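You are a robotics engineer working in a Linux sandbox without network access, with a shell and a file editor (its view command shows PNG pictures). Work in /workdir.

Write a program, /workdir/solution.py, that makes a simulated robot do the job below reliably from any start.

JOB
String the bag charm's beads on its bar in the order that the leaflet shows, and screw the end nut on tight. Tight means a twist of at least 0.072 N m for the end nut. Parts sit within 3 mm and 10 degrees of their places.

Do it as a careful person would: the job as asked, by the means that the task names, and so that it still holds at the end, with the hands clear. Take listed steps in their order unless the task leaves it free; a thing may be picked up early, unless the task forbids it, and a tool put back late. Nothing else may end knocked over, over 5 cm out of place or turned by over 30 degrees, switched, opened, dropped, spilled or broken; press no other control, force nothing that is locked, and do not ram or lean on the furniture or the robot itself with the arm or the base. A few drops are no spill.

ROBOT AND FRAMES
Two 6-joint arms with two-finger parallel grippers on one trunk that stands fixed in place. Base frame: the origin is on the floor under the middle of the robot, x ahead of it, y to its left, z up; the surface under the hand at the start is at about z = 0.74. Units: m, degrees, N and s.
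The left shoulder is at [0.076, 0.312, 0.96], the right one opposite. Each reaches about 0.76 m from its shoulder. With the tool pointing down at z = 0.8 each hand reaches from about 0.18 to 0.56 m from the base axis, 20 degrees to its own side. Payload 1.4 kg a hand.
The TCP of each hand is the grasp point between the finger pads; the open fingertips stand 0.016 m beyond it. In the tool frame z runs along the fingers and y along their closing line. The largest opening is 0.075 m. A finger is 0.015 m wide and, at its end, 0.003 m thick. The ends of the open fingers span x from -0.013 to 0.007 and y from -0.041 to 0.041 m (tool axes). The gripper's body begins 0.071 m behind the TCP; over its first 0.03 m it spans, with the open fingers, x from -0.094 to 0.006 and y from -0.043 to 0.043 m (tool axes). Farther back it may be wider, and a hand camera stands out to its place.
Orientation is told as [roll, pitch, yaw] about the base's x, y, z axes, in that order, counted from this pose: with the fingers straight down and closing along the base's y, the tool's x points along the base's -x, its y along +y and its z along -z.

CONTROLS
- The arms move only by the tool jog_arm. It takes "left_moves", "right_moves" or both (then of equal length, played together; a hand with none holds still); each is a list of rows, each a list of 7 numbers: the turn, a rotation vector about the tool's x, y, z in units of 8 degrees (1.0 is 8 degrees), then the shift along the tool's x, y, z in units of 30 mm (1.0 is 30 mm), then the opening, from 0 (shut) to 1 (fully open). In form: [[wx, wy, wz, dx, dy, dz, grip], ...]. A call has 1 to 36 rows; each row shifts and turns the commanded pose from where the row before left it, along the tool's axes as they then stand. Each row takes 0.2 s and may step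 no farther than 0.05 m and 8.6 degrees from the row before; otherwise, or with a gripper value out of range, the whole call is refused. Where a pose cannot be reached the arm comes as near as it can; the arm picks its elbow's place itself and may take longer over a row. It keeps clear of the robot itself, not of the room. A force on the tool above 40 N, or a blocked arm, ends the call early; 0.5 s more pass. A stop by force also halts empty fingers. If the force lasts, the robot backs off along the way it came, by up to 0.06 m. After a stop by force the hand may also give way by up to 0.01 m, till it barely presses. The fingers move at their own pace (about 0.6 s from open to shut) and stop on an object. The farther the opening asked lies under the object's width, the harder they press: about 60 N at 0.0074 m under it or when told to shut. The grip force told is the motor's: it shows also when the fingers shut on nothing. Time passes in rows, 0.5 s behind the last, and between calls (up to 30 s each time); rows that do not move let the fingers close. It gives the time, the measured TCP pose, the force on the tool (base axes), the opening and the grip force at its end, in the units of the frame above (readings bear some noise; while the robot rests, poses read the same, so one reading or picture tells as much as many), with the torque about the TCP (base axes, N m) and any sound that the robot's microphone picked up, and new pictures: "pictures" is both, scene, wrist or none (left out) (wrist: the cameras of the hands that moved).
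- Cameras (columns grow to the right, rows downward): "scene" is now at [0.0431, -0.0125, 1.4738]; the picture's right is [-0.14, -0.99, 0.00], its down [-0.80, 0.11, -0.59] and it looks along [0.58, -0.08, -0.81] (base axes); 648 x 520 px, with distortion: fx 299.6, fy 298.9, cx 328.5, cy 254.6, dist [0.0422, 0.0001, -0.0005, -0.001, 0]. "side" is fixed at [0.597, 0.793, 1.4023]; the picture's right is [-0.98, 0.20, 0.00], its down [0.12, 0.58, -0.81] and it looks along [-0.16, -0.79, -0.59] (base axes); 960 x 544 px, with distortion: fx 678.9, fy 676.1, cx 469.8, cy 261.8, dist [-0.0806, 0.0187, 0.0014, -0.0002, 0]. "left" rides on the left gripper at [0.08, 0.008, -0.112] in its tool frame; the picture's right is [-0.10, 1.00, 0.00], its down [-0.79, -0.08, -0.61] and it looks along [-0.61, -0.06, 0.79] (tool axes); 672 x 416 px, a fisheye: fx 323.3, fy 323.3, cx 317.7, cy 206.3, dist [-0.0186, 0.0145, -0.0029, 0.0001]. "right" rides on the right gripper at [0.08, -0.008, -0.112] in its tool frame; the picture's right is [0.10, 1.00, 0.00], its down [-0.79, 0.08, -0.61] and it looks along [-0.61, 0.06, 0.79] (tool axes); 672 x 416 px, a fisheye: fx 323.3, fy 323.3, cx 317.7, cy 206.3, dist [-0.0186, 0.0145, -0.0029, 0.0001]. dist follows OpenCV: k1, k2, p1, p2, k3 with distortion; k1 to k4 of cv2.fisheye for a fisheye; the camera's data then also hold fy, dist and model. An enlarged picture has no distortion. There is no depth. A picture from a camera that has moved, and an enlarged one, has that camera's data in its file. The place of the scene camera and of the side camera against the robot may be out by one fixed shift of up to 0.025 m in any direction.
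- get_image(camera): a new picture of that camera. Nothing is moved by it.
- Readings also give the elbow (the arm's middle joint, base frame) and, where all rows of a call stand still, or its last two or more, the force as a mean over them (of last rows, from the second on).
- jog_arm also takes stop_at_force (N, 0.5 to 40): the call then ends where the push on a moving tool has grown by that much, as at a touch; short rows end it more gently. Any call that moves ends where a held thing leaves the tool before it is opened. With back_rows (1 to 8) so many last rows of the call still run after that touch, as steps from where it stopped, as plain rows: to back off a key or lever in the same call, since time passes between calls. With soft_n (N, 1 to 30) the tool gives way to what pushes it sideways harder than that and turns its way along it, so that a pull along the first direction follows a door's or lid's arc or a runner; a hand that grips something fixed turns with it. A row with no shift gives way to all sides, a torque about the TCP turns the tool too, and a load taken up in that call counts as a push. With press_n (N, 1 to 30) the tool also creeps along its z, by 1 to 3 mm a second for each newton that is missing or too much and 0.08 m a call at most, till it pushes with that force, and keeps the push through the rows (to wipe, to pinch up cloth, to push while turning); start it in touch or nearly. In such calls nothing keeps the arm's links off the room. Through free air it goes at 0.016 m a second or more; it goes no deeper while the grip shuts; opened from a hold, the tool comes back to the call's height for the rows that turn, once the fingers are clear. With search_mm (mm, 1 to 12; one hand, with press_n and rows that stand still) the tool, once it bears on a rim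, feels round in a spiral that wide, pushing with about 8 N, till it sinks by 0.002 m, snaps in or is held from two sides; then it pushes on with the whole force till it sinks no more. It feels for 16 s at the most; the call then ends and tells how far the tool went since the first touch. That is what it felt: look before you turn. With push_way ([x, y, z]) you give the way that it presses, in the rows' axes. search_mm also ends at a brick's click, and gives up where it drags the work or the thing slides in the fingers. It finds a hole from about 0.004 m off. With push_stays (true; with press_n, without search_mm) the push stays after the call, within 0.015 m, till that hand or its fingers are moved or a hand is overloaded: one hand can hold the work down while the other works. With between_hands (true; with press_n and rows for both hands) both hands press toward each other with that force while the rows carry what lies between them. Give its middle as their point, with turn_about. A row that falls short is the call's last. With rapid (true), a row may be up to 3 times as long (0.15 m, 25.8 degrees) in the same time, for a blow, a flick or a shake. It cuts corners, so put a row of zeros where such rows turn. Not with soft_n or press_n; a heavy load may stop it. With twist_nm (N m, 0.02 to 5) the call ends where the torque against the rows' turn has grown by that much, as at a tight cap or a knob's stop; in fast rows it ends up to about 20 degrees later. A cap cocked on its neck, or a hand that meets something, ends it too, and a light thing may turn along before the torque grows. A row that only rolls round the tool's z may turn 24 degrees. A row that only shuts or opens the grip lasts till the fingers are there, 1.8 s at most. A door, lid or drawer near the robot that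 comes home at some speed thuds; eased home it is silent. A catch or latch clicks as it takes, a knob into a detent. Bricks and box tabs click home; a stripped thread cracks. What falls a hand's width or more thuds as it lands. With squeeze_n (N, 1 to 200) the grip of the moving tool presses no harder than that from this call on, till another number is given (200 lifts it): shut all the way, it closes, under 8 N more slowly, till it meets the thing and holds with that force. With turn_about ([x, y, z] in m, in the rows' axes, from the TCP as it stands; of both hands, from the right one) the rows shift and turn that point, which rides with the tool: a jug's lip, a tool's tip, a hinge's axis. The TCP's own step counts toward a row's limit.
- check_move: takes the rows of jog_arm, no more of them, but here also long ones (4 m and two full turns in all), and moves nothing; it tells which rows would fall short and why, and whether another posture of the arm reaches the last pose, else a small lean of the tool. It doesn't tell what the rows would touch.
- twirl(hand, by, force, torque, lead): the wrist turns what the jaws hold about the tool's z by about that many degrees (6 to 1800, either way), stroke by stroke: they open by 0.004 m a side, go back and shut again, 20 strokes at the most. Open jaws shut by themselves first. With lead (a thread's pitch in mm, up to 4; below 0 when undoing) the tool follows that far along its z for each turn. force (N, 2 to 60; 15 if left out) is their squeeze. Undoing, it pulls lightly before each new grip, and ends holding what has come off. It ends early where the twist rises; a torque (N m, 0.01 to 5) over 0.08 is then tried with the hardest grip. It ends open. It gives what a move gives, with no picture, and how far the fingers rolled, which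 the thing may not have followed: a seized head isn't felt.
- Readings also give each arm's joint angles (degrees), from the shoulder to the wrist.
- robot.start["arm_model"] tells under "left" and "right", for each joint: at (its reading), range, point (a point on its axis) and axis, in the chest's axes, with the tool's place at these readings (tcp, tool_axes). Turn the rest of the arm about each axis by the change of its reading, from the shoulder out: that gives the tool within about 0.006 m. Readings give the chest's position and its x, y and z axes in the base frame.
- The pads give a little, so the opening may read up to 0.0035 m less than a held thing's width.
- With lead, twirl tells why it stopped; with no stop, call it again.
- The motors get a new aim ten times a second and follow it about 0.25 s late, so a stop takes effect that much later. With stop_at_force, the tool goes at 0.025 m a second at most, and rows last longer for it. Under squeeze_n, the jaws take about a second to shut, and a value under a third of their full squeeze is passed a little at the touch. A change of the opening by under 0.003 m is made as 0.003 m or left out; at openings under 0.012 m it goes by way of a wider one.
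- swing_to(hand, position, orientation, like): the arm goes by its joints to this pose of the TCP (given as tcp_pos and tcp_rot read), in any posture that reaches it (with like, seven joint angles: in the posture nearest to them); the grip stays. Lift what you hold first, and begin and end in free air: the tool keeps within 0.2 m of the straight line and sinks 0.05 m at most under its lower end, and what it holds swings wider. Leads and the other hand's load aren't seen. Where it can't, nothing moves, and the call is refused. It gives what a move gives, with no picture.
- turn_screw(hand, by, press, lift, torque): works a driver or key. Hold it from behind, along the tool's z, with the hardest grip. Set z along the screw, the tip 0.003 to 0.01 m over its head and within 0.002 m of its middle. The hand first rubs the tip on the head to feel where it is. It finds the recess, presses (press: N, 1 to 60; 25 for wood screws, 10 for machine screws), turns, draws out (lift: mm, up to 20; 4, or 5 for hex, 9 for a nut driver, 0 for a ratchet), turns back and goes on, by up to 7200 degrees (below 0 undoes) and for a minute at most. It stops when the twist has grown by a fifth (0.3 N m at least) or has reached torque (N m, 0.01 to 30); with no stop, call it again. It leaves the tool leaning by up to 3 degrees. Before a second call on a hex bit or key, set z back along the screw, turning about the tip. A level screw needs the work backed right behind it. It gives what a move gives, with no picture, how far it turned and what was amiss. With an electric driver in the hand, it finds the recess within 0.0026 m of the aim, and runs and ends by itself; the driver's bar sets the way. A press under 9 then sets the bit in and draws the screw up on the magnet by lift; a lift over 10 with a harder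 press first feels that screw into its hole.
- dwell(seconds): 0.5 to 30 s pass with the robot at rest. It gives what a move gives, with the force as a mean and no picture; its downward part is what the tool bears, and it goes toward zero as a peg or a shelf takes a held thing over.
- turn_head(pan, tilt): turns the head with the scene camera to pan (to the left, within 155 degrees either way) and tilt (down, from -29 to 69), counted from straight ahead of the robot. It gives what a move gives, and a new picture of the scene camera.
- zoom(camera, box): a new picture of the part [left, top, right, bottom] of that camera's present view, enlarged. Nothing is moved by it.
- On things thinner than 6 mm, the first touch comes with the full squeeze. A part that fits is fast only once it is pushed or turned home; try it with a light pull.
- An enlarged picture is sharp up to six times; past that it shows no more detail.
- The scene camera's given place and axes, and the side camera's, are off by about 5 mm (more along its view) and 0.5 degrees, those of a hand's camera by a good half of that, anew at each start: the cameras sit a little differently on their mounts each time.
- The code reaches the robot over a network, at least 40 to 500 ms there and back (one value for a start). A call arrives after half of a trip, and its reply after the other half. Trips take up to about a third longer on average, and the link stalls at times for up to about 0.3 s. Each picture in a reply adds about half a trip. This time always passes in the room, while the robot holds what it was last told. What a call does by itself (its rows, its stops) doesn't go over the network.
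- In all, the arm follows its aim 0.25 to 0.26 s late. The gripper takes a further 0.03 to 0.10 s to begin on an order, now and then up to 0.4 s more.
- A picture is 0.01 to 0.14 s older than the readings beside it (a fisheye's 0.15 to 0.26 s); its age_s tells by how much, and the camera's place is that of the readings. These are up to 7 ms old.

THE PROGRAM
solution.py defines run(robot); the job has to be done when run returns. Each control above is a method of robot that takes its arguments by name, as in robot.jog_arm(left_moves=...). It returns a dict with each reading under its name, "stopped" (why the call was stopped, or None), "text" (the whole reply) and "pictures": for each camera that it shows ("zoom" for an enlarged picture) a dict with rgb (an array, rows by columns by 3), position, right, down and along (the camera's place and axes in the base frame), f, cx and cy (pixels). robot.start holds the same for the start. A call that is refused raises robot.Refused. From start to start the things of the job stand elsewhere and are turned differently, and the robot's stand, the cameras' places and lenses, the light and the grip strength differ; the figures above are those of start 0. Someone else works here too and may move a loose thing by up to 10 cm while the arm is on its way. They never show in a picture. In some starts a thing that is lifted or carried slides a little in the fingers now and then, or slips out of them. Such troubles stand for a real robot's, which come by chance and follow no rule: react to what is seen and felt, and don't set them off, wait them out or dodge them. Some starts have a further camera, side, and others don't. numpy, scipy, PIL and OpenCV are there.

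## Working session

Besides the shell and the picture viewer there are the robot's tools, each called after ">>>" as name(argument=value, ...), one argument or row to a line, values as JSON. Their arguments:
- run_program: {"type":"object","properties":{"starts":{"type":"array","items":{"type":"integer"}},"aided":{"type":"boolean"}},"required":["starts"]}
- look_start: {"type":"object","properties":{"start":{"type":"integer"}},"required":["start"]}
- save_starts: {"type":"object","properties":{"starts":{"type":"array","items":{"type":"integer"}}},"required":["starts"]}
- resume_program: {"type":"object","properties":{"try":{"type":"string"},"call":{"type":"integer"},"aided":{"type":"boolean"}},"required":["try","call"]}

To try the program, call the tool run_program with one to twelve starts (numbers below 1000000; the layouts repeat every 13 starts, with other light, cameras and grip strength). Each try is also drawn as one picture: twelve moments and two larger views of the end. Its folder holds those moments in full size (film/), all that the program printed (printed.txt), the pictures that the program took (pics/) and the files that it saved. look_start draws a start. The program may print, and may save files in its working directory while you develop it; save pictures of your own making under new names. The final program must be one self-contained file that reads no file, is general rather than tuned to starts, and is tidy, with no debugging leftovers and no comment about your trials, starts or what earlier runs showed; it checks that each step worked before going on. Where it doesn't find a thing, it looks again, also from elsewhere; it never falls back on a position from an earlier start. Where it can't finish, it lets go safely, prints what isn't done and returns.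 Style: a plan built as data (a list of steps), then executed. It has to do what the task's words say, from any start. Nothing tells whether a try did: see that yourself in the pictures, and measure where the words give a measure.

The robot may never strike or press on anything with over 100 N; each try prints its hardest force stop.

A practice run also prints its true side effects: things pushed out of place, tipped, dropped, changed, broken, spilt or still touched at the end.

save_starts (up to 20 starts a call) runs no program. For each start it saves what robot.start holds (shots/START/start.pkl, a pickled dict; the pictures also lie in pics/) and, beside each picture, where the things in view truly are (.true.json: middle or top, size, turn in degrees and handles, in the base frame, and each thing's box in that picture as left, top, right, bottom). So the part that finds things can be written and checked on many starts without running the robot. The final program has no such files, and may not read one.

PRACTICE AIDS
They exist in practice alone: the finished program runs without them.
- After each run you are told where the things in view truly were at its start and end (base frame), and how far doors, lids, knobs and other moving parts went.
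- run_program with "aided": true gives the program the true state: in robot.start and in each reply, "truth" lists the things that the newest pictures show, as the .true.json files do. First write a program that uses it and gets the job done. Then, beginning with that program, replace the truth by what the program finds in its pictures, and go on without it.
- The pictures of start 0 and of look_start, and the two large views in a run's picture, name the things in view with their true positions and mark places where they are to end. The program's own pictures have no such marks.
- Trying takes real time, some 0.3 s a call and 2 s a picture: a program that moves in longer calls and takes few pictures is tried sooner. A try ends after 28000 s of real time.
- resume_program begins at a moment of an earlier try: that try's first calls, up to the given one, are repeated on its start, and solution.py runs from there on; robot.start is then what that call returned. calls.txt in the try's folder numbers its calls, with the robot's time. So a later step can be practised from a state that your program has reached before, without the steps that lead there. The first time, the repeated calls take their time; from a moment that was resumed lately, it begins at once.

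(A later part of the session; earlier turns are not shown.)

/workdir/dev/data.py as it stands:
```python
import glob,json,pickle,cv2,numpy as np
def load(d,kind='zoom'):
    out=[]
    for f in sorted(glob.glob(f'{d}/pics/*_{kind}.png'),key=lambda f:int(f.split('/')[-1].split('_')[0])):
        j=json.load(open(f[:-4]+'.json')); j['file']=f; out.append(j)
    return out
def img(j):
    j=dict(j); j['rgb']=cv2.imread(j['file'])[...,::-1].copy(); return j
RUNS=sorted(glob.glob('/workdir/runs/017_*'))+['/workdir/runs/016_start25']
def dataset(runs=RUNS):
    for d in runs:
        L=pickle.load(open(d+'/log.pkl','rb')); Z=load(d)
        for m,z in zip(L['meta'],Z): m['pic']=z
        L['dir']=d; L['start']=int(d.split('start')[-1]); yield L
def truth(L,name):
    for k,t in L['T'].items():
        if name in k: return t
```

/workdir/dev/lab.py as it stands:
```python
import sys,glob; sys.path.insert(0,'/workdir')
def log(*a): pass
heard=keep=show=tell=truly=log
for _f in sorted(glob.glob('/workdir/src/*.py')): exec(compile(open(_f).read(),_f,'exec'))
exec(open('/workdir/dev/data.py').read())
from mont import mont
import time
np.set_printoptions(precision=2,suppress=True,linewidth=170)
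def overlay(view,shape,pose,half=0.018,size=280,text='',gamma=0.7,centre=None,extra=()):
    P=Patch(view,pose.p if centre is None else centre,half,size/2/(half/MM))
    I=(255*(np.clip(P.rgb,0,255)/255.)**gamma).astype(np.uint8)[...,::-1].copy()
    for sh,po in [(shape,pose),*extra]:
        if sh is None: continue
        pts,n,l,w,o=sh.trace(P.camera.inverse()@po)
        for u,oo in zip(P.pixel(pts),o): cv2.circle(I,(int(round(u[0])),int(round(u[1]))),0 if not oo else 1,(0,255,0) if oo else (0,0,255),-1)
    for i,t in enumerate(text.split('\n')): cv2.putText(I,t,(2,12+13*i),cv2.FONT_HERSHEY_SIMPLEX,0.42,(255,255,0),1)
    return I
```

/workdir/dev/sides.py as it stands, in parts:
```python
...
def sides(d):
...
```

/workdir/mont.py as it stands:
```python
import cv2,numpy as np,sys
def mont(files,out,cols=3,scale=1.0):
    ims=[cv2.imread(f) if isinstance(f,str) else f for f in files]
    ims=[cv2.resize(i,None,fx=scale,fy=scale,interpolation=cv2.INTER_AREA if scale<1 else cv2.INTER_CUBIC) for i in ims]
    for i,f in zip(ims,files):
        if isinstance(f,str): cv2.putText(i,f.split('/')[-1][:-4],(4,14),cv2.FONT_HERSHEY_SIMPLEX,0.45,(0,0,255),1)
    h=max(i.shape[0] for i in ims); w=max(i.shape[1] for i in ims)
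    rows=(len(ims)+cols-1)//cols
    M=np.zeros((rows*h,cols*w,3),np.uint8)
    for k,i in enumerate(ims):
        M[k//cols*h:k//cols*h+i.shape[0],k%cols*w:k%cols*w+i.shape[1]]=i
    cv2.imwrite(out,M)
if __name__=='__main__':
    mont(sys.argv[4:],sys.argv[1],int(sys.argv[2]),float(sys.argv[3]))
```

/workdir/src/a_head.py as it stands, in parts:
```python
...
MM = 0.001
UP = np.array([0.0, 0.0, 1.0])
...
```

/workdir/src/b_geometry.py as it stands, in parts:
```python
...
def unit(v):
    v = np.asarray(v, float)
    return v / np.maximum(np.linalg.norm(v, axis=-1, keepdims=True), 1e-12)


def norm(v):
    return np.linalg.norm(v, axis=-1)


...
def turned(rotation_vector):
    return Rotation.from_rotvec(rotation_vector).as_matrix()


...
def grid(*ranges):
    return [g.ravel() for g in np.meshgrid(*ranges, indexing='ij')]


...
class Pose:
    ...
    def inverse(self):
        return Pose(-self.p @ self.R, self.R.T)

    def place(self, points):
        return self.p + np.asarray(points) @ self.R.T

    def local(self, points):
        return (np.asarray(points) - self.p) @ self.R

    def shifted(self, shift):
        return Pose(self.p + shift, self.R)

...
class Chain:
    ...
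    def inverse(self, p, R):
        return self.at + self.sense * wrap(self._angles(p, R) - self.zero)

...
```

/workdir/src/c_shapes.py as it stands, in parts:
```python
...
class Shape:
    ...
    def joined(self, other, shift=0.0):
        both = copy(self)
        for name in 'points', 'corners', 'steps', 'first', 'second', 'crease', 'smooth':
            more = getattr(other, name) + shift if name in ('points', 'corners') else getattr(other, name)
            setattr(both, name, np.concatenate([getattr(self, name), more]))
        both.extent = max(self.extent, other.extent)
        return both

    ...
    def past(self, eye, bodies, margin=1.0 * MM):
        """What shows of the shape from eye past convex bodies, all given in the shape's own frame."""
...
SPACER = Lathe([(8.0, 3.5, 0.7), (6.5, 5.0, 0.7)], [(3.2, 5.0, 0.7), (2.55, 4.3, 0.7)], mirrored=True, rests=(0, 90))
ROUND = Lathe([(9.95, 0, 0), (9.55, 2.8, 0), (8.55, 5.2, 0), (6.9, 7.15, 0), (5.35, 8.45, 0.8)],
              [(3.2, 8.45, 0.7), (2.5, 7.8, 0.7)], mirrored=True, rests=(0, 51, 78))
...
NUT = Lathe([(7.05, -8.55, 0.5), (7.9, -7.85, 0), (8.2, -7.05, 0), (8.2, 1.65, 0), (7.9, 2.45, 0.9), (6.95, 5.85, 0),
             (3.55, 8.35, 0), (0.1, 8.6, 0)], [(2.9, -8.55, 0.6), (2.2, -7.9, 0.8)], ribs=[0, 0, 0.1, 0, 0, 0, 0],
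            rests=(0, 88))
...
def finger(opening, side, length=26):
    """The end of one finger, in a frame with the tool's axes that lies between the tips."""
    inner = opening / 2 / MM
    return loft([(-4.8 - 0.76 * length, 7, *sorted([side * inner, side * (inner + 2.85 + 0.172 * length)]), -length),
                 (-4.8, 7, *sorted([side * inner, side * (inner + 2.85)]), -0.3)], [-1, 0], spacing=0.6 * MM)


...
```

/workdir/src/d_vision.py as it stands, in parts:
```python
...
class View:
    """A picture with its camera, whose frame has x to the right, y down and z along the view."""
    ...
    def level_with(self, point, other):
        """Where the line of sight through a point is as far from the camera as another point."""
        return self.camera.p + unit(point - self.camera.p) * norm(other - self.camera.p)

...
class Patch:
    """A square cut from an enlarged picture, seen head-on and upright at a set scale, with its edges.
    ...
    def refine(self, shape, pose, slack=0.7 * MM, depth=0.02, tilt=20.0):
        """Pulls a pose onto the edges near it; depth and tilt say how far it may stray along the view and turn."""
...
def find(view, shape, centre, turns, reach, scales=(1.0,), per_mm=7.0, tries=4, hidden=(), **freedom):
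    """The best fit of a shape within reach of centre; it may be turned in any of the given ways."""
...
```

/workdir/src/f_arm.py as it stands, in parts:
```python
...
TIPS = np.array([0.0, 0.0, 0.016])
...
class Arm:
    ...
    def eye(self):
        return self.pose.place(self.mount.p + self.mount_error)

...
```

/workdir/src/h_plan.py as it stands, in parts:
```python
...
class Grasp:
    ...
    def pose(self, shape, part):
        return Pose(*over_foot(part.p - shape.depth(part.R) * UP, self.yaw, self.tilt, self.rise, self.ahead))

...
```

View /tmp/m1.png

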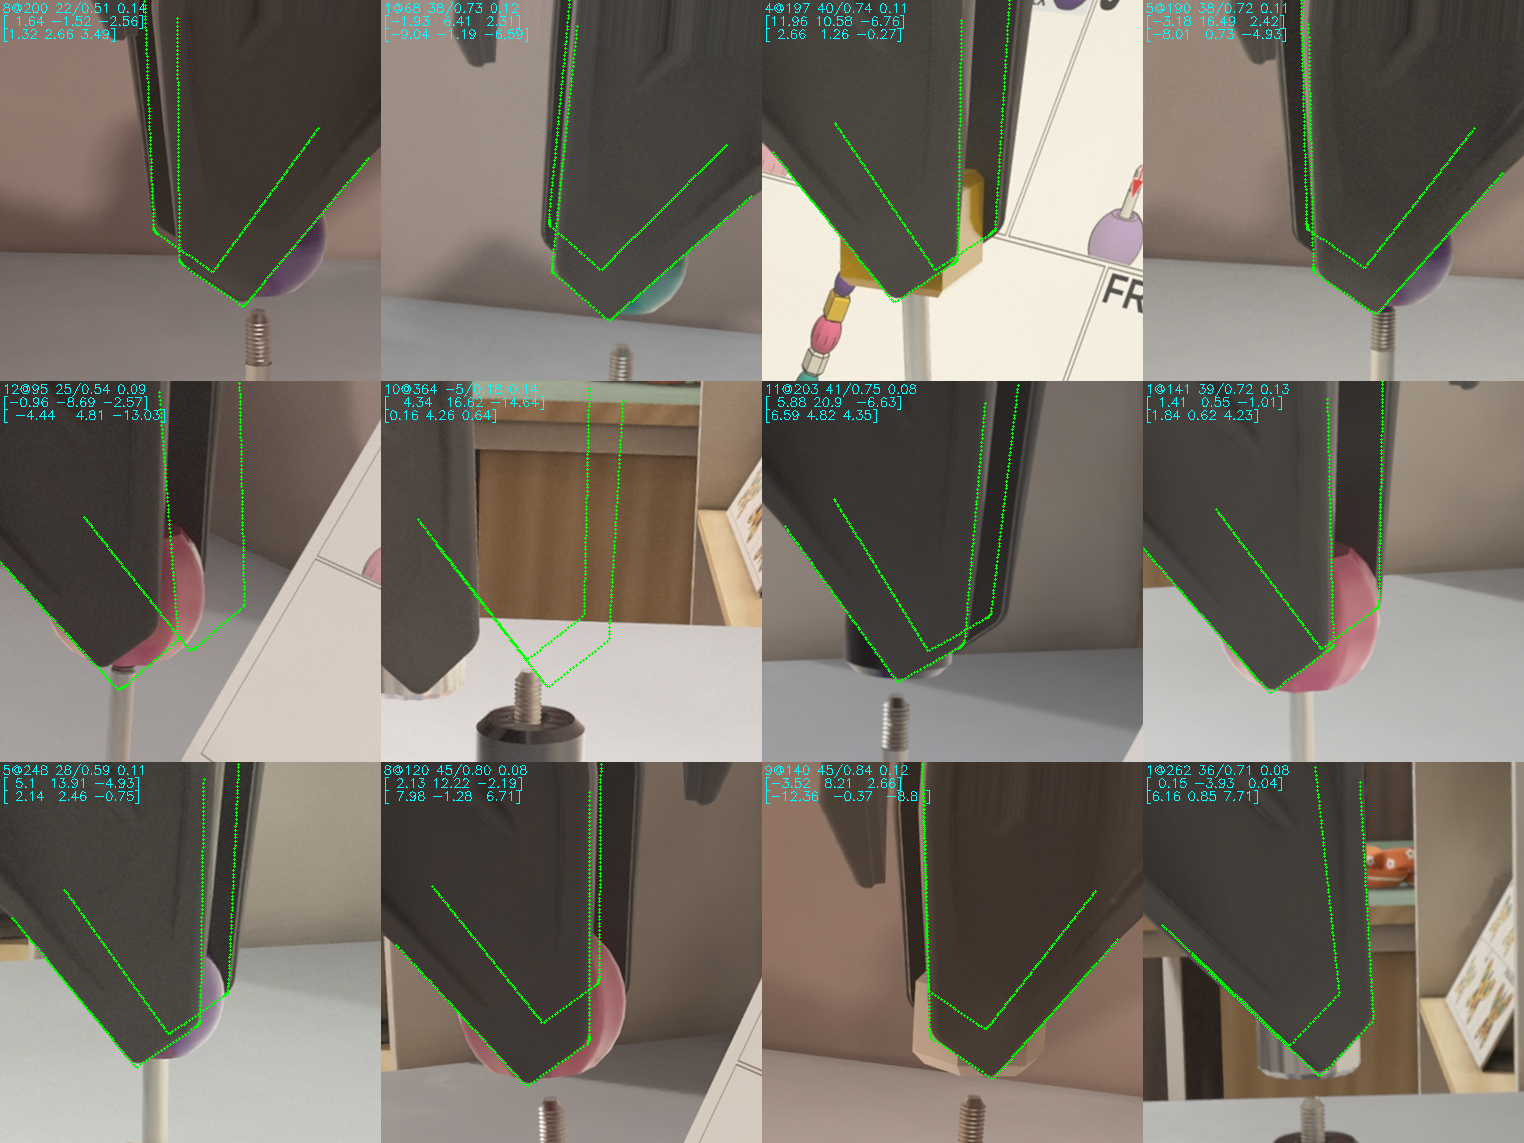

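```bash
cd /workdir && sed -n '/===== nut/,$p' runs/022_start4/log.txt | grep -E 'nut|stroke|!!|strays|grasp' | cut -c1-110 | tail -n 95 | head -70
```

```text
   388 nut 32/0.59 [-3.  -0.   0.6] T[550, 155, 894]|0
   389 nut 36/0.65 [ 1.7 -0.1  0.2] T[550, 155, 894]|0
   390 nut 34/0.68 [2.6 0.4 0.5] T[550, 155, 893]|0
 stroke 1.39 0.02 False 90.03 [ 0.2  0.5  6.2 -3.  -1.9  2.3]
   391 nut 31/0.59 [ 8.5 -1.8 -2.2] T[550, 155, 893]|0
   392 nut 28/0.58 [-7.1  1.3  1.6] T[550, 155, 893]|0
   393 nut 28/0.57 [-2.3 -0.4  1.7] T[550, 155, 893]|0
   394 nut 34/0.67 [ 0.1  0.6 -1.2] T[550, 155, 893]|0
 stroke 1.62 0.02 False 90.03 [ 0.4 -0.1  6.5 -3.  -1.6  1.6]
   395 nut 29/0.56 [ 6.5 -1.4 -5.4] T[550, 155, 893]|0
   396 nut 31/0.60 [-6.   1.4  4.4] T[550, 155, 893]|0
   397 nut 30/0.60 [-3.3 -0.3  0.6] T[550, 155, 893]|0
   398 nut 30/0.59 [ 9.9 -1.2 -3.4] T[550, 155, 893]|0
   399 nut 28/0.57 [-6.2  0.4  2.3] T[550, 155, 893]|0
!! the fingers would not settle around the end nut
   400 nut 29/0.56 [ 6.1 -1.1 -2.6] T[550, 155, 893]|0
   401 nut 31/0.60 [-6.3  2.7  2.3] T[550, 155, 893]|0
   402 nut 32/0.60 [ 7.  -1.3 -1.8] T[550, 155, 893]|0
   403 nut 29/0.57 [-6.7  0.7  2.5] T[550, 155, 893]|0
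   404 nut 31/0.59 [ 6.5 -1.1 -3.5] T[550, 155, 893]|0
!! the fingers would not settle around the end nut
   405 nut 30/0.59 [-7.4  2.6  2.6] T[550, 155, 893]|0
   406 nut 30/0.57 [ 6.5 -1.5 -3.2] T[550, 155, 893]|0
   407 nut 29/0.58 [-6.2  0.   2.4] T[550, 155, 893]|0
   408 nut 32/0.61 [ 6.7 -1.6 -1.2] T[550, 155, 893]|0
   409 nut 29/0.58 [-6.4  1.6  2.3] T[550, 155, 893]|0
!! the fingers would not settle around the end nut
   410 nut 31/0.59 [ 6.1 -1.4 -2.6] T[550, 155, 893]|0
   411 nut 29/0.58 [-5.9  0.9  2.8] T[550, 155, 893]|0
   412 nut 31/0.59 [ 7.  -1.3 -1.3] T[550, 155, 893]|0
   413 nut 27/0.54 [-0.8  0.  -1. ] T[550, 155, 893]|0
   414 nut 33/0.66 [ 0.4  2.3 -0.2] T[550, 155, 893]|0
 stroke 1.84 0.09 False 89.99 [ 6.9 -1.8  3.7 -2.8 -0.2  1.5]
   415 nut 30/0.60 [-7.   1.3  2.6] T[550, 155, 893]|0
   416 nut 32/0.61 [-2.   1.9  0. ] T[550, 155, 893]|0
   417 nut 33/0.67 [ 0.4 -1.3  2.3] T[550, 155, 893]|0
 stroke 2.07 0.04 False 89.99 [-0.5  0.3  6.  -2.5 -1.   2.9]
   418 nut 32/0.61 [ 0.1 -0.5  0.3] T[550, 155, 893]|0
   419 nut 33/0.67 [-0.8 -0.5  0.9] T[550, 155, 893]|0
 stroke 2.3 0.01 False 89.98 [-0.4  0.1  6.2 -3.  -1.4  3.4]
   420 nut 35/0.65 [ 6.9 -0.7 -3.8] T[550, 155, 893]|0
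   421 nut 33/0.62 [1.  0.  0.5] T[550, 155, 893]|0
   422 nut 29/0.63 [0.7 0.5 1.4] T[550, 155, 893]|0
 stroke 2.53 0.07 False 89.98 [ 6.3 -0.5  3.  -2.6 -1.1  4.2]
   423 nut 33/0.63 [-4.3  0.2  1.5] T[550, 155, 893]|0
   424 nut 32/0.62 [-1.  -0.2  0.1] T[550, 155, 893]|0
   425 nut 33/0.65 [-1.   0.1 -0.4] T[550, 155, 892]|0
 stroke 2.76 0.02 False 89.98 [ 1.9 -0.4  4.4 -3.2 -1.   4. ]
   426 nut 33/0.61 [-0.9 -0.3  0.9] T[550, 155, 892]|0
   427 nut 32/0.67 [-0.8 -1.4 -3.7] T[550, 155, 892]|0
 stroke 2.98 0.01 False 89.98 [ 1.4 -0.6  4.8 -3.7 -1.8  1.8]
   428 nut 30/0.59 [ 7.6 -0.6 -5.3] T[550, 155, 892]|0
   429 nut 34/0.64 [-8.   1.9  5.2] T[550, 155, 892]|0
   430 nut 29/0.56 [-2.4 -0.2  0.7] T[550, 155, 892]|0
   431 nut 35/0.69 [ 0.7 -0.  -0.8] T[550, 155, 892]|0
 stroke 3.21 0 False 89.98 [-0.1  0.4  5.  -3.3 -1.8  1.3]
   432 nut 33/0.61 [ 7.4 -0.9 -3.3] T[550, 155, 892]|0
   433 nut 29/0.58 [0.4 0.1 0.1] T[550, 155, 892]|0
   434 nut 33/0.68 [1.3 1.3 3.3] T[550, 155, 892]|0
 stroke 3.44 0.04 False 89.98 [ 6.8 -0.4  2.1 -2.5 -1.   3.3]
   435 nut 28/0.57 [-5.8  1.2  2.7] T[550, 155, 892]|0
   436 nut 31/0.59 [ 5.7 -2.2 -3. ] T[550, 155, 892]|0
   437 nut 27/0.53 [-0.9  0.   0.4] T[550, 155, 892]|0
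   438 nut 32/0.68 [-0.3  0.4  1.8] T[550, 155, 892]|0
 stroke 3.67 0.03 False 89.98 [ 6.3 -1.3  2.  -2.7 -0.8  4.3]
   439 nut 30/0.59 [1.5 1.4 0.1] T[550, 155, 892]|0
   440 nut 35/0.69 [ 0.2  0.2 -0. ] T[550, 155, 892]|0
 stroke 3.89 0.06 False 89.98 [ 7.  -0.6  2.1 -2.6 -0.7  4.3]
   441 nut 31/0.63 [-5.1  0.1  1.8] T[550, 155, 892]|0
   442 nut 30/0.59 [ 3.7 -0.7 -1.5] T[550, 155, 892]|0
```

```bash
cd /workdir && cat > /tmp/t2.py <<'E'
exec(open('/workdir/dev/sides.py').read())
def moved(shape,pose):
    o=copy(shape)
    o.points,o.corners=pose.place(shape.points),pose.place(shape.corners)
    o.steps,o.first,o.second=(v@pose.R.T for v in (shape.steps,shape.first,shape.second))
    return o
def hand(x,eye,length=24):
    hold=x['tool'].inverse()@x['part']; shape=x['kind'].shape
    fr=hold.inverse()@Pose(TIPS,np.eye(3))
    bodies=[shape]+[moved(finger(x['width'],s,length),fr) for s in (1,-1)]
    hulls=[shape.corners]+[fr.place(finger(x['width'],s,45).corners) for s in (1,-1)]
    near=1 if fr.local(eye)[1]>0 else 2
    part=shape.past(eye,hulls[1:])
    far=bodies[3-near].past(eye,[hulls[0],hulls[near]],0.5*MM)
    w=part.joined(bodies[near]).joined(far); w.extent=0.03
    return part,w
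def joint(x,v,guess,reach,wide):
    part,w=hand(x,guess.local(v.camera.p))
    sight=unit(guess.p-v.camera.p)
    turns=[turned(sight*np.radians(a))@turned(UP*np.radians(b))@guess.R for a in ((-8,-4,0,4,8) if wide else (0,)) for b in ((-6,0,6) if wide else (0,))]
    f=find(v,w,guess.p,turns,reach,(0.95,1,1.05) if wide else (1,),5,4,depth=3*MM,tilt=2)
    part,w=hand(x,f.pose.local(v.camera.p))
    g=find(v,part,f.pose.p,[f.pose.R],2.5*MM,depth=1*MM,tilt=2.5)
    return f,g,w,part
if __name__=='__main__':
    rng=np.random.default_rng(0); out=[]; R=[]
    for x in D:
        if not (x['first'] or x['score']<4.5 or rng.random()<0.15): continue
        v=View(img(x['pic']),x['cam']); guess=Pose(x['guess'],x['part'].R)
        t=time.time(); f,g,w,part=joint(x,v,guess,0.03,True); t=time.time()-t
        d=(v.level_with(g.pose.p,x['fit'].p)-x['fit'].p)/MM; e=(v.level_with(g.pose.p,f.pose.p)-f.pose.p)/MM
        R.append((x['s'],x['i'],x['kind'].name[:3],f.score,f.outline,g.score,x['score'],norm(d),norm(e),t,(norm(f.pose.p-v.camera.p)-norm(guess.p-v.camera.p))/MM))
        if norm(d)>1.0 or f.score<25: out.append(overlay(v,w,f.pose,0.026,250,f"{x['s']}@{x['i']} {f.score:.0f}/{f.outline:.2f} {g.score:.0f} was {x['score']:.0f}\nd {norm(d):.1f} e {norm(e):.1f}",centre=f.pose.p+0.004*UP))
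    pickle.dump(R,open('/tmp/R.pkl','wb'))
    print(len(R),len(out))
    for k in sorted({r[2] for r in R}):
        A=np.array([r[3:] for r in R if r[2]==k]); print(k,len(A),'joint',np.quantile(A[:,0],[0,.1,.5]).round(),'part',np.quantile(A[:,2],[0,.5]).round(),'d',np.quantile(A[:,4],[.5,.9]),'e',np.quantile(A[:,5],[.5,.9,1]),'t',A[:,6].mean().round(2),'depth',A[:,7].mean().round(1),A[:,7].std().round(1))
    mont(out[:24],'/tmp/m1.png',6,1)
E
python /tmp/t2.py
```

```text
169 37
bla 23 joint [35. 42. 49.] part [ 7. 12.] d [0.58 0.86] e [0.92 2.09 2.56] t 0.15 depth 0.3 10.8
end 25 joint [13. 17. 35.] part [-12.   7.] d [ 2.72 14.5 ] e [1.08 3.27 4.05] t 0.2 depth -1.6 9.2
gol 23 joint [11. 29. 48.] part [ 5. 14.] d [0.37 0.63] e [0.77 2.17 2.68] t 0.16 depth 4.5 8.6
pin 18 joint [23. 40. 60.] part [ 1. 21.] d [0.27 0.65] e [0.16 2.55 3.83] t 0.16 depth 3.7 4.3
pur 26 joint [33. 37. 48.] part [4. 9.] d [0.53 3.87] e [1.6  3.3  3.79] t 0.18 depth 5.1 7.6
tea 17 joint [29. 38. 45.] part [2. 9.] d [0.49 1.3 ] e [1.87 3.18 3.36] t 0.19 depth 2.5 8.0
whi 19 joint [27. 38. 53.] part [17. 27.] d [0.24 0.8 ] e [0.32 1.96 2.71] t 0.16 depth -5.1 7.4
yel 18 joint [30. 36. 49.] part [-3. 20.] d [0.52 2.04] e [0.56 1.73 3.04] t 0.16 depth 3.9 8.7
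```

View /tmp/m1.png

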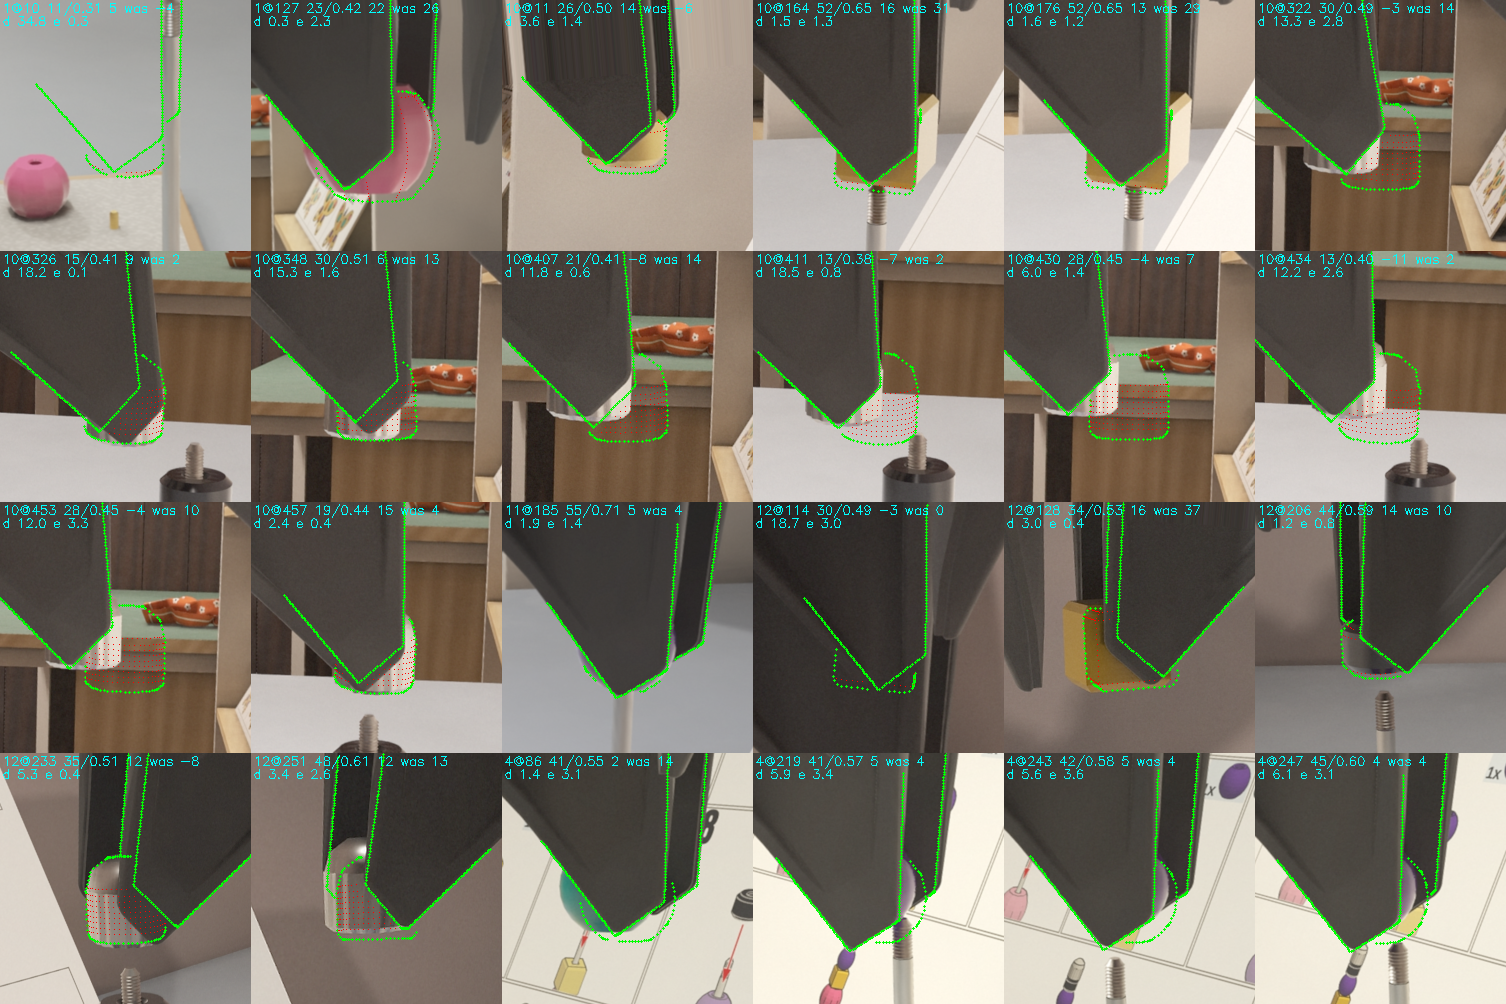

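```bash
cd /workdir && cat > /tmp/t3.py <<'E'
exec(open('/workdir/dev/lab.py').read())
out=[]
for s,idx in (4,[400,401,402,403,413,414]),(10,[318,321,325,406,429,456]):
    d=f'runs/022_start{s}'; M=pickle.load(open(d+'/meta.pkl','rb')); Z=load(d)
    for i in idx:
        m=M[i]; v=View(img(Z[m['n']]),Pose(*m['cam'])); p=Pose(m['p'],m['R'])
        print(s,i,m['tag'],unit(p.p-v.camera.p),norm(p.p-v.camera.p).round(4),v.camera.p*1e3,p.p*1e3)
        out.append(overlay(v,NUT,p,0.015,380,f"{s}@{i} {m['tag']} {m['score']:.0f}"))
mont(out,'/tmp/m1.png',4,1)
E
python /tmp/t3.py
```

```text
4 400 nut [ 0.95 -0.06 -0.31] 0.1582 [411.3  161.84 945.73] [561.27 152.41 896.23]
4 401 nut [ 0.95 -0.04 -0.31] 0.1446 [415.9  159.12 943.43] [553.39 153.59 899.11]
4 402 nut [ 0.95 -0.06 -0.3 ] 0.1586 [410.31 162.23 944.52] [561.12 152.7  896.51]
4 403 nut [ 0.95 -0.06 -0.31] 0.144 [417.3  161.74 943.34] [554.1  153.54 899.1 ]
4 413 nut [ 0.95 -0.06 -0.32] 0.151 [416.11 161.16 944.84] [559.   152.68 896.84]
4 414 nut [ 0.07 -0.95 -0.31] 0.1501 [543.26 297.56 945.86] [553.93 155.48 898.65]
10 318 hold [ 0.97  0.12 -0.23] 0.1515 [414.92  44.29 938.98] [561.42  61.88 904.57]
10 321 hold [ 0.97  0.12 -0.23] 0.1518 [414.92  44.49 938.78] [561.68  62.2  904.29]
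10 325 hold [ 0.97  0.11 -0.22] 0.1515 [401.72  44.88 914.89] [548.42  62.08 881.08]
10 406 hold [ 0.95  0.11 -0.3 ] 0.1513 [416.57  47.41 956.86] [560.09  63.58 911.91]
10 429 hold [ 0.95  0.11 -0.3 ] 0.1567 [409.77  45.32 957.97] [558.32  62.91 911.23]
10 456 hold [ 0.95  0.11 -0.3 ] 0.1471 [417.18  49.9  931.66] [556.63  65.96 887.72]
```

View /tmp/m1.png

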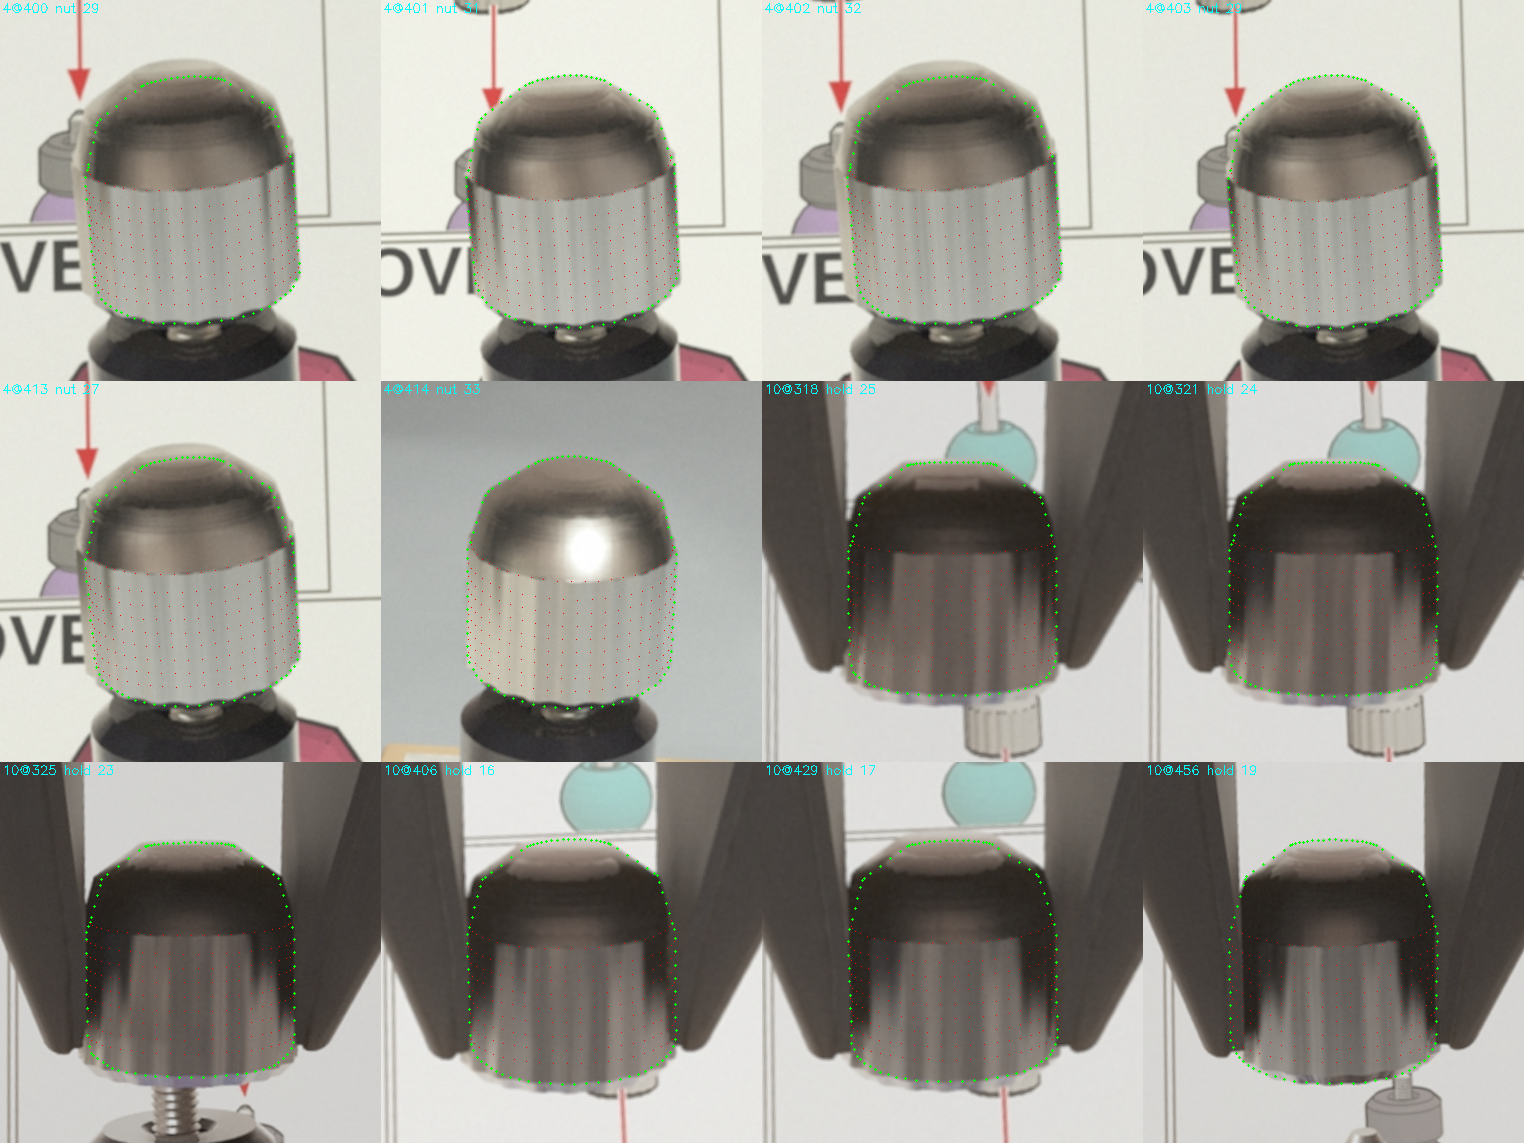

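```bash
cd /workdir && cat > /tmp/t4.py <<'E'
exec(open('/workdir/dev/lab.py').read())
stack=SPACER.joined(ROUND,-(SPACER.top+ROUND.top)*UP); stack.extent=0.022
out=[]; R=[]; rng=np.random.default_rng(1)
for d in sorted(glob.glob('runs/022*')):
    M=pickle.load(open(d+'/meta.pkl','rb')); Z=load(d)
    idx=[i for i,m in enumerate(M) if m['tag']=='nut']; row=[]
    for i in rng.choice(idx,24,replace=False):
        m=M[i]; v=View(img(Z[m['n']]),Pose(*m['cam'])); p=Pose(m['p'],m['R'])
        g=p.p-0.016*UP
        sh=SPACER.past(v.camera.p-g,[NUT.corners+0.016*UP]).joined(ROUND.past(v.camera.p-g+0.01345*UP,[SPACER.corners+0.01345*UP]),-0.01345*UP); sh.extent=0.022
        f=find(v,sh,g,[np.eye(3)],8*MM,(0.93,0.965,1,1.035),depth=8*MM,tilt=3,tries=5)
        ray=unit(p.p-v.camera.p); a=f.pose.axis
        t=np.linalg.lstsq(np.column_stack([ray,-a]),f.pose.p-v.camera.p,rcond=None)[0]
        e=(norm(p.p-v.camera.p)-t[0])/MM
        R.append(dict(d=d,i=i,pic=Z[m['n']],cam=m['cam'],p=v.camera.p+ray*t[0],R=f.pose.R,e=e,score=f.score,fit=m['p'])); row.append((e,f.score,t[1]/MM))
        if abs(e)>5 and len(out)<18 and rng.random()<0.6: out.append(overlay(v,sh,f.pose,0.028,250,f"{d[-2:]}@{i} {f.score:.0f} e {e:.1f}",extra=[(NUT,p)]))
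    A=np.array(row); print(d[-7:],'e',np.quantile(A[:,0],[0,.25,.5,.75,1]).round(1),'score',np.quantile(A[:,1],[0,.5]).round(),'gap',np.quantile(A[:,2],[0,.5,1]).round(1))
pickle.dump(R,open('/workdir/dev/nuts.pkl','wb'))
mont(out,'/tmp/m1.png',6,1)
E
python /tmp/t4.py
```

```text
_start1 e [-7.2 -2.   0.2  1.4  6.5] score [26. 34.] gap [13.8 15.9 18.2]
start10 e [-8.3 -6.6 -3.6  0.4  8.1] score [12. 34.] gap [13.9 15.8 19. ]
start11 e [-3.7 -2.5 -2.3 -1.   1.7] score [36. 45.] gap [13.7 15.3 18. ]
start12 e [-4.9 -3.7 -1.6 -0.7  3.5] score [36. 41.] gap [14.  16.1 18.1]
_start2 e [-4.2 -2.9 -0.8  1.   4.5] score [36. 48.] gap [14.  15.9 17.7]
_start4 e [-3.1 -1.3 -0.2  5.7  7.5] score [36. 43.] gap [13.2 15.7 17.5]
_start5 e [-7.7 -5.7 -4.4 -1.4  3.7] score [37. 41.] gap [13.5 15.5 17.7]
_start6 e [-6.3 -4.4 -2.9 -1.9  1.1] score [30. 37.] gap [13.7 15.4 17.9]
_start8 e [-4.9 -4.1 -3.6 -3.4 -2.6] score [38. 45.] gap [14.1 15.6 18.1]
_start9 e [-7.6 -6.  -3.9 -2.9  2.3] score [40. 43.] gap [13.9 15.9 18.3]
```

View /tmp/m1.png

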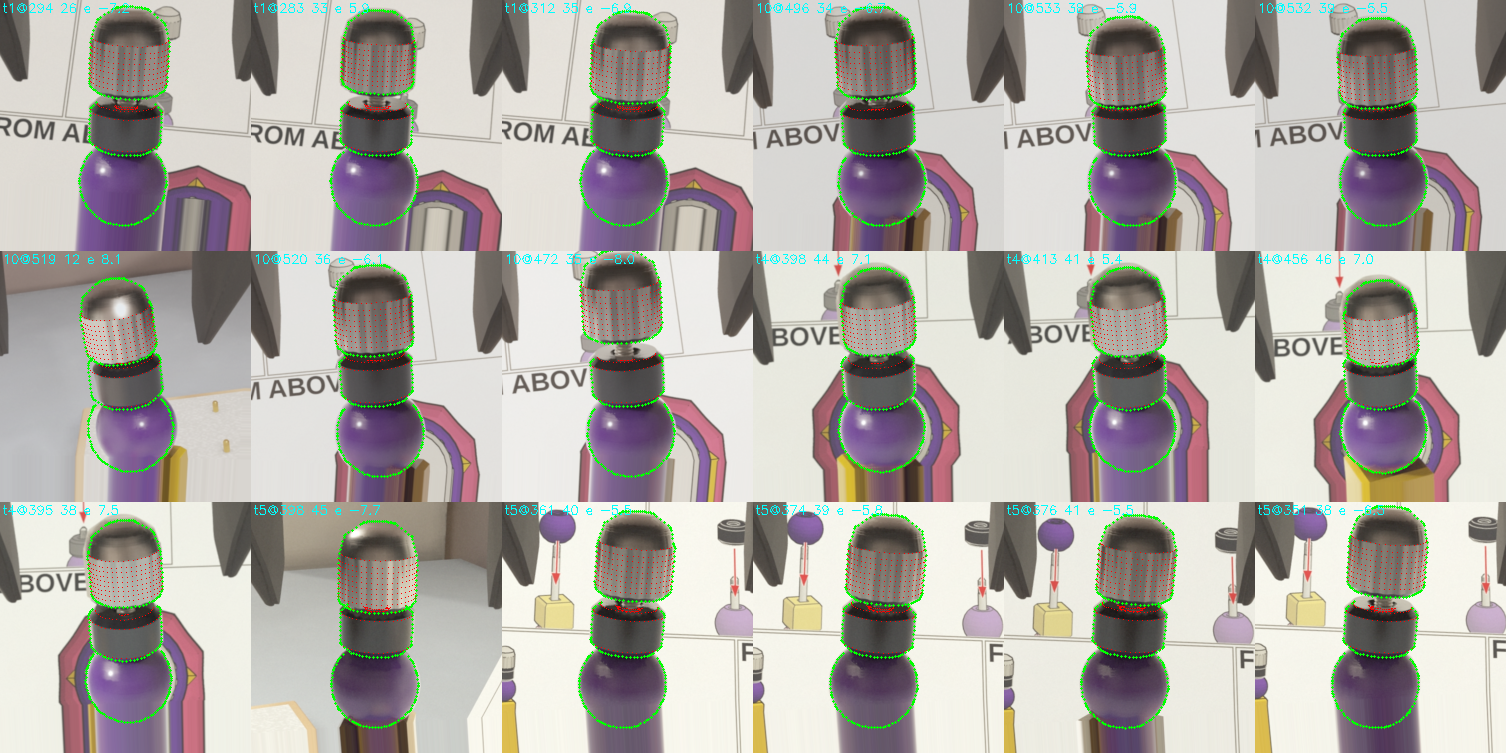

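```bash
cd /workdir && cat > /tmp/t5.py <<'E'
exec(open('/workdir/dev/sides.py').read())
def jaws_fit(x,v,guess,reach,wide):
    tips=guess; eye=tips.local(v.camera.p); near=np.sign(eye[1]); w=x['width']
    hold=(x['tool']@Pose(TIPS,np.eye(3))).inverse()@x['part']
    front=finger(w,near,45).corners
    jaws=finger(w,near,24).joined(finger(w,-near,24).past(eye,[front,hold.place(x['kind'].shape.corners)],0.5*MM)); jaws.extent=0.03
    sight=unit(tips.p-v.camera.p)
    turns=[turned(np.radians(a*sight+b*UP))@tips.R for a,b in zip(*grid(*[[-8,-4,0,4,8]]*2))] if wide else [tips.R]
    f=find(v,jaws,tips.p,turns,reach,(1,),5,6,depth=1*MM,tilt=2)
    return f,jaws,front,hold
def part_fit(x,v,f,front,hold,span=9):
    shape=x['kind'].shape; part=f.pose@hold
    ray=f.pose.R@x['tool'].R.T@unit(x['part'].p-x['own'][1].p)
    P=Patch(v,part.p,shape.extent+0.013,7,1.0,[f.pose.place(front)])
    fits=[(s,P.refine(shape,part.shifted(s*MM*ray),0.7*MM,depth=0.5*MM,tilt=2.5)) for s in np.arange(-span,span+.1,1.5)]
    s,g=max(fits,key=lambda t:t[1].score-0.03*t[0]**2)
    sight=unit(part.p-v.camera.p); across=unit(np.cross(sight,ray))
    t=np.linalg.lstsq(np.column_stack([ray,-unit(g.pose.p-v.camera.p)]),v.camera.p-part.p,rcond=None)[0]
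    return g,t[0]/MM,(g.pose.p-part.p)@across/MM*np.sign(across[2])
if __name__=='__main__':
    rng=np.random.default_rng(0); out=[]; R=[]
    for x in D:
        if not (x['first'] or x['score']<4.5 or rng.random()<0.15): continue
        v=View(img(x['pic']),x['cam']); guess=(x['tool']@Pose(TIPS,np.eye(3))).shifted(x['guess']-x['part'].p)
        t=time.time(); f,jaws,front,hold=jaws_fit(x,v,guess,0.03,True); g,s,up=part_fit(x,v,f,front,hold); t=time.time()-t
        d=(v.level_with(g.pose.p,x['fit'].p)-x['fit'].p)/MM
        R.append((x['s'],x['i'],x['kind'].name[:3],f.score,f.outline,g.score,x['score'],norm(d),s,up,t))
        if norm(d)>1.0 or f.score<15: out.append(overlay(v,jaws,f.pose,0.026,250,f"{x['s']}@{x['i']} {f.score:.0f}/{f.outline:.2f} {g.score:.0f} was {x['score']:.0f}\nd {norm(d):.1f} s {s:.1f} up {up:.1f}",centre=f.pose.p+0.004*UP,extra=[(x['kind'].shape,g.pose)]))
    pickle.dump(R,open('/tmp/R.pkl','wb'))
    print(len(R),len(out))
    for k in sorted({r[2] for r in R}):
        A=np.array([r[3:] for r in R if r[2]==k]); print(k,len(A),'jaws',np.quantile(A[:,0],[0,.1,.5]).round(),'part',np.quantile(A[:,2],[0,.5]).round(),'d',np.quantile(A[:,4],[.5,.9]),'s',np.quantile(A[:,5],[.1,.5,.9]),'up',np.quantile(A[:,6],[.1,.5,.9]),'t',A[:,7].mean().round(2))
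    for s in sorted({r[0] for r in R}): print(s,' '.join(f"{k}:{np.median([r[8] for r in R if r[0]==s and r[2]==k]):.1f}" for k in sorted({r[2] for r in R})))
    mont(out[:24],'/tmp/m1.png',6,1)
E
python /tmp/t5.py; python - <<'E'
import json,glob
for t in json.load(open(glob.glob('/workdir/shots/0/pics/*scene*.true.json')[0])): print(t) if isinstance(t,dict) and ('nut' in t['name'] or 'black' in t['name'] or 'purple' in t['name']) else 0
E
```

```text
169 47
bla 23 jaws [37. 41. 46.] part [-2. 10.] d [0.14 1.94] s [-2.13  0.73  1.92] up [0.32 0.97 1.54] t 0.21
end 25 jaws [20. 24. 42.] part [-2. 12.] d [ 1.63 17.06] s [-8.53 -6.3   0.98] up [-0.05  0.99  1.8 ] t 0.22
gol 23 jaws [15. 33. 45.] part [-1. 14.] d [0.17 3.7 ] s [-1.19  0.71  1.94] up [0.18 1.09 1.42] t 0.21
pin 18 jaws [36. 38. 45.] part [ 2. 19.] d [0.31 2.11] s [-0.94  0.08  2.47] up [-0.24  0.76  1.84] t 0.23
pur 26 jaws [34. 37. 45.] part [-4.  7.] d [0.69 4.86] s [-3.15 -0.59  0.8 ] up [-0.1   1.05  2.16] t 0.23
tea 17 jaws [37. 42. 45.] part [ 5. 10.] d [0.15 0.49] s [-3.16 -0.92  1.57] up [0.6  1.42 2.14] t 0.22
whi 19 jaws [36. 39. 44.] part [ 4. 13.] d [0.41 1.13] s [-0.58 -0.19  1.99] up [0.45 0.99 1.45] t 0.21
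yel 18 jaws [37. 39. 42.] part [ 3. 19.] d [0.39 3.81] s [-2.03  0.08  1.36] up [0.4  0.91 1.26] t 0.21
1 bla:-0.9 end:-0.1 gol:-0.7 pin:-1.7 pur:-5.1 tea:-1.0 whi:-0.5 yel:-0.9
2 bla:-0.1 end:1.0 gol:0.7 pin:-0.3 pur:-1.8 tea:-1.0 whi:0.8 yel:0.5
4 bla:-0.3 end:-0.6 gol:-0.5 pin:-0.6 pur:-3.0 tea:-3.8 whi:-0.3 yel:-0.5
5 bla:2.1 end:-1.1 gol:2.2 pin:1.9 pur:-0.7 tea:-0.1 whi:1.8 yel:-1.5
6 bla:1.1 end:-7.7 gol:0.9 pin:1.7 pur:-0.5 tea:-0.0 whi:1.2 yel:0.6
8 bla:-6.2 end:-5.9 gol:1.6 pin:2.4 pur:0.6 tea:1.8 whi:2.4 yel:0.8
9 bla:1.0 end:1.3 gol:1.4 pin:-1.6 pur:0.3 tea:-0.3 whi:-0.6 yel:0.1
10 bla:-3.3 end:-7.9 gol:-2.6 pin:1.7 pur:1.3 tea:-3.2 whi:1.7 yel:0.1
11 bla:1.1 end:0.3 gol:0.1 pin:0.2 pur:0.0 tea:-0.4 whi:-0.3 yel:0.9
12 bla:0.1 end:-1.7 gol:1.6 pin:2.9 pur:0.7 tea:0.0 whi:-1.4 yel:-1.2
```

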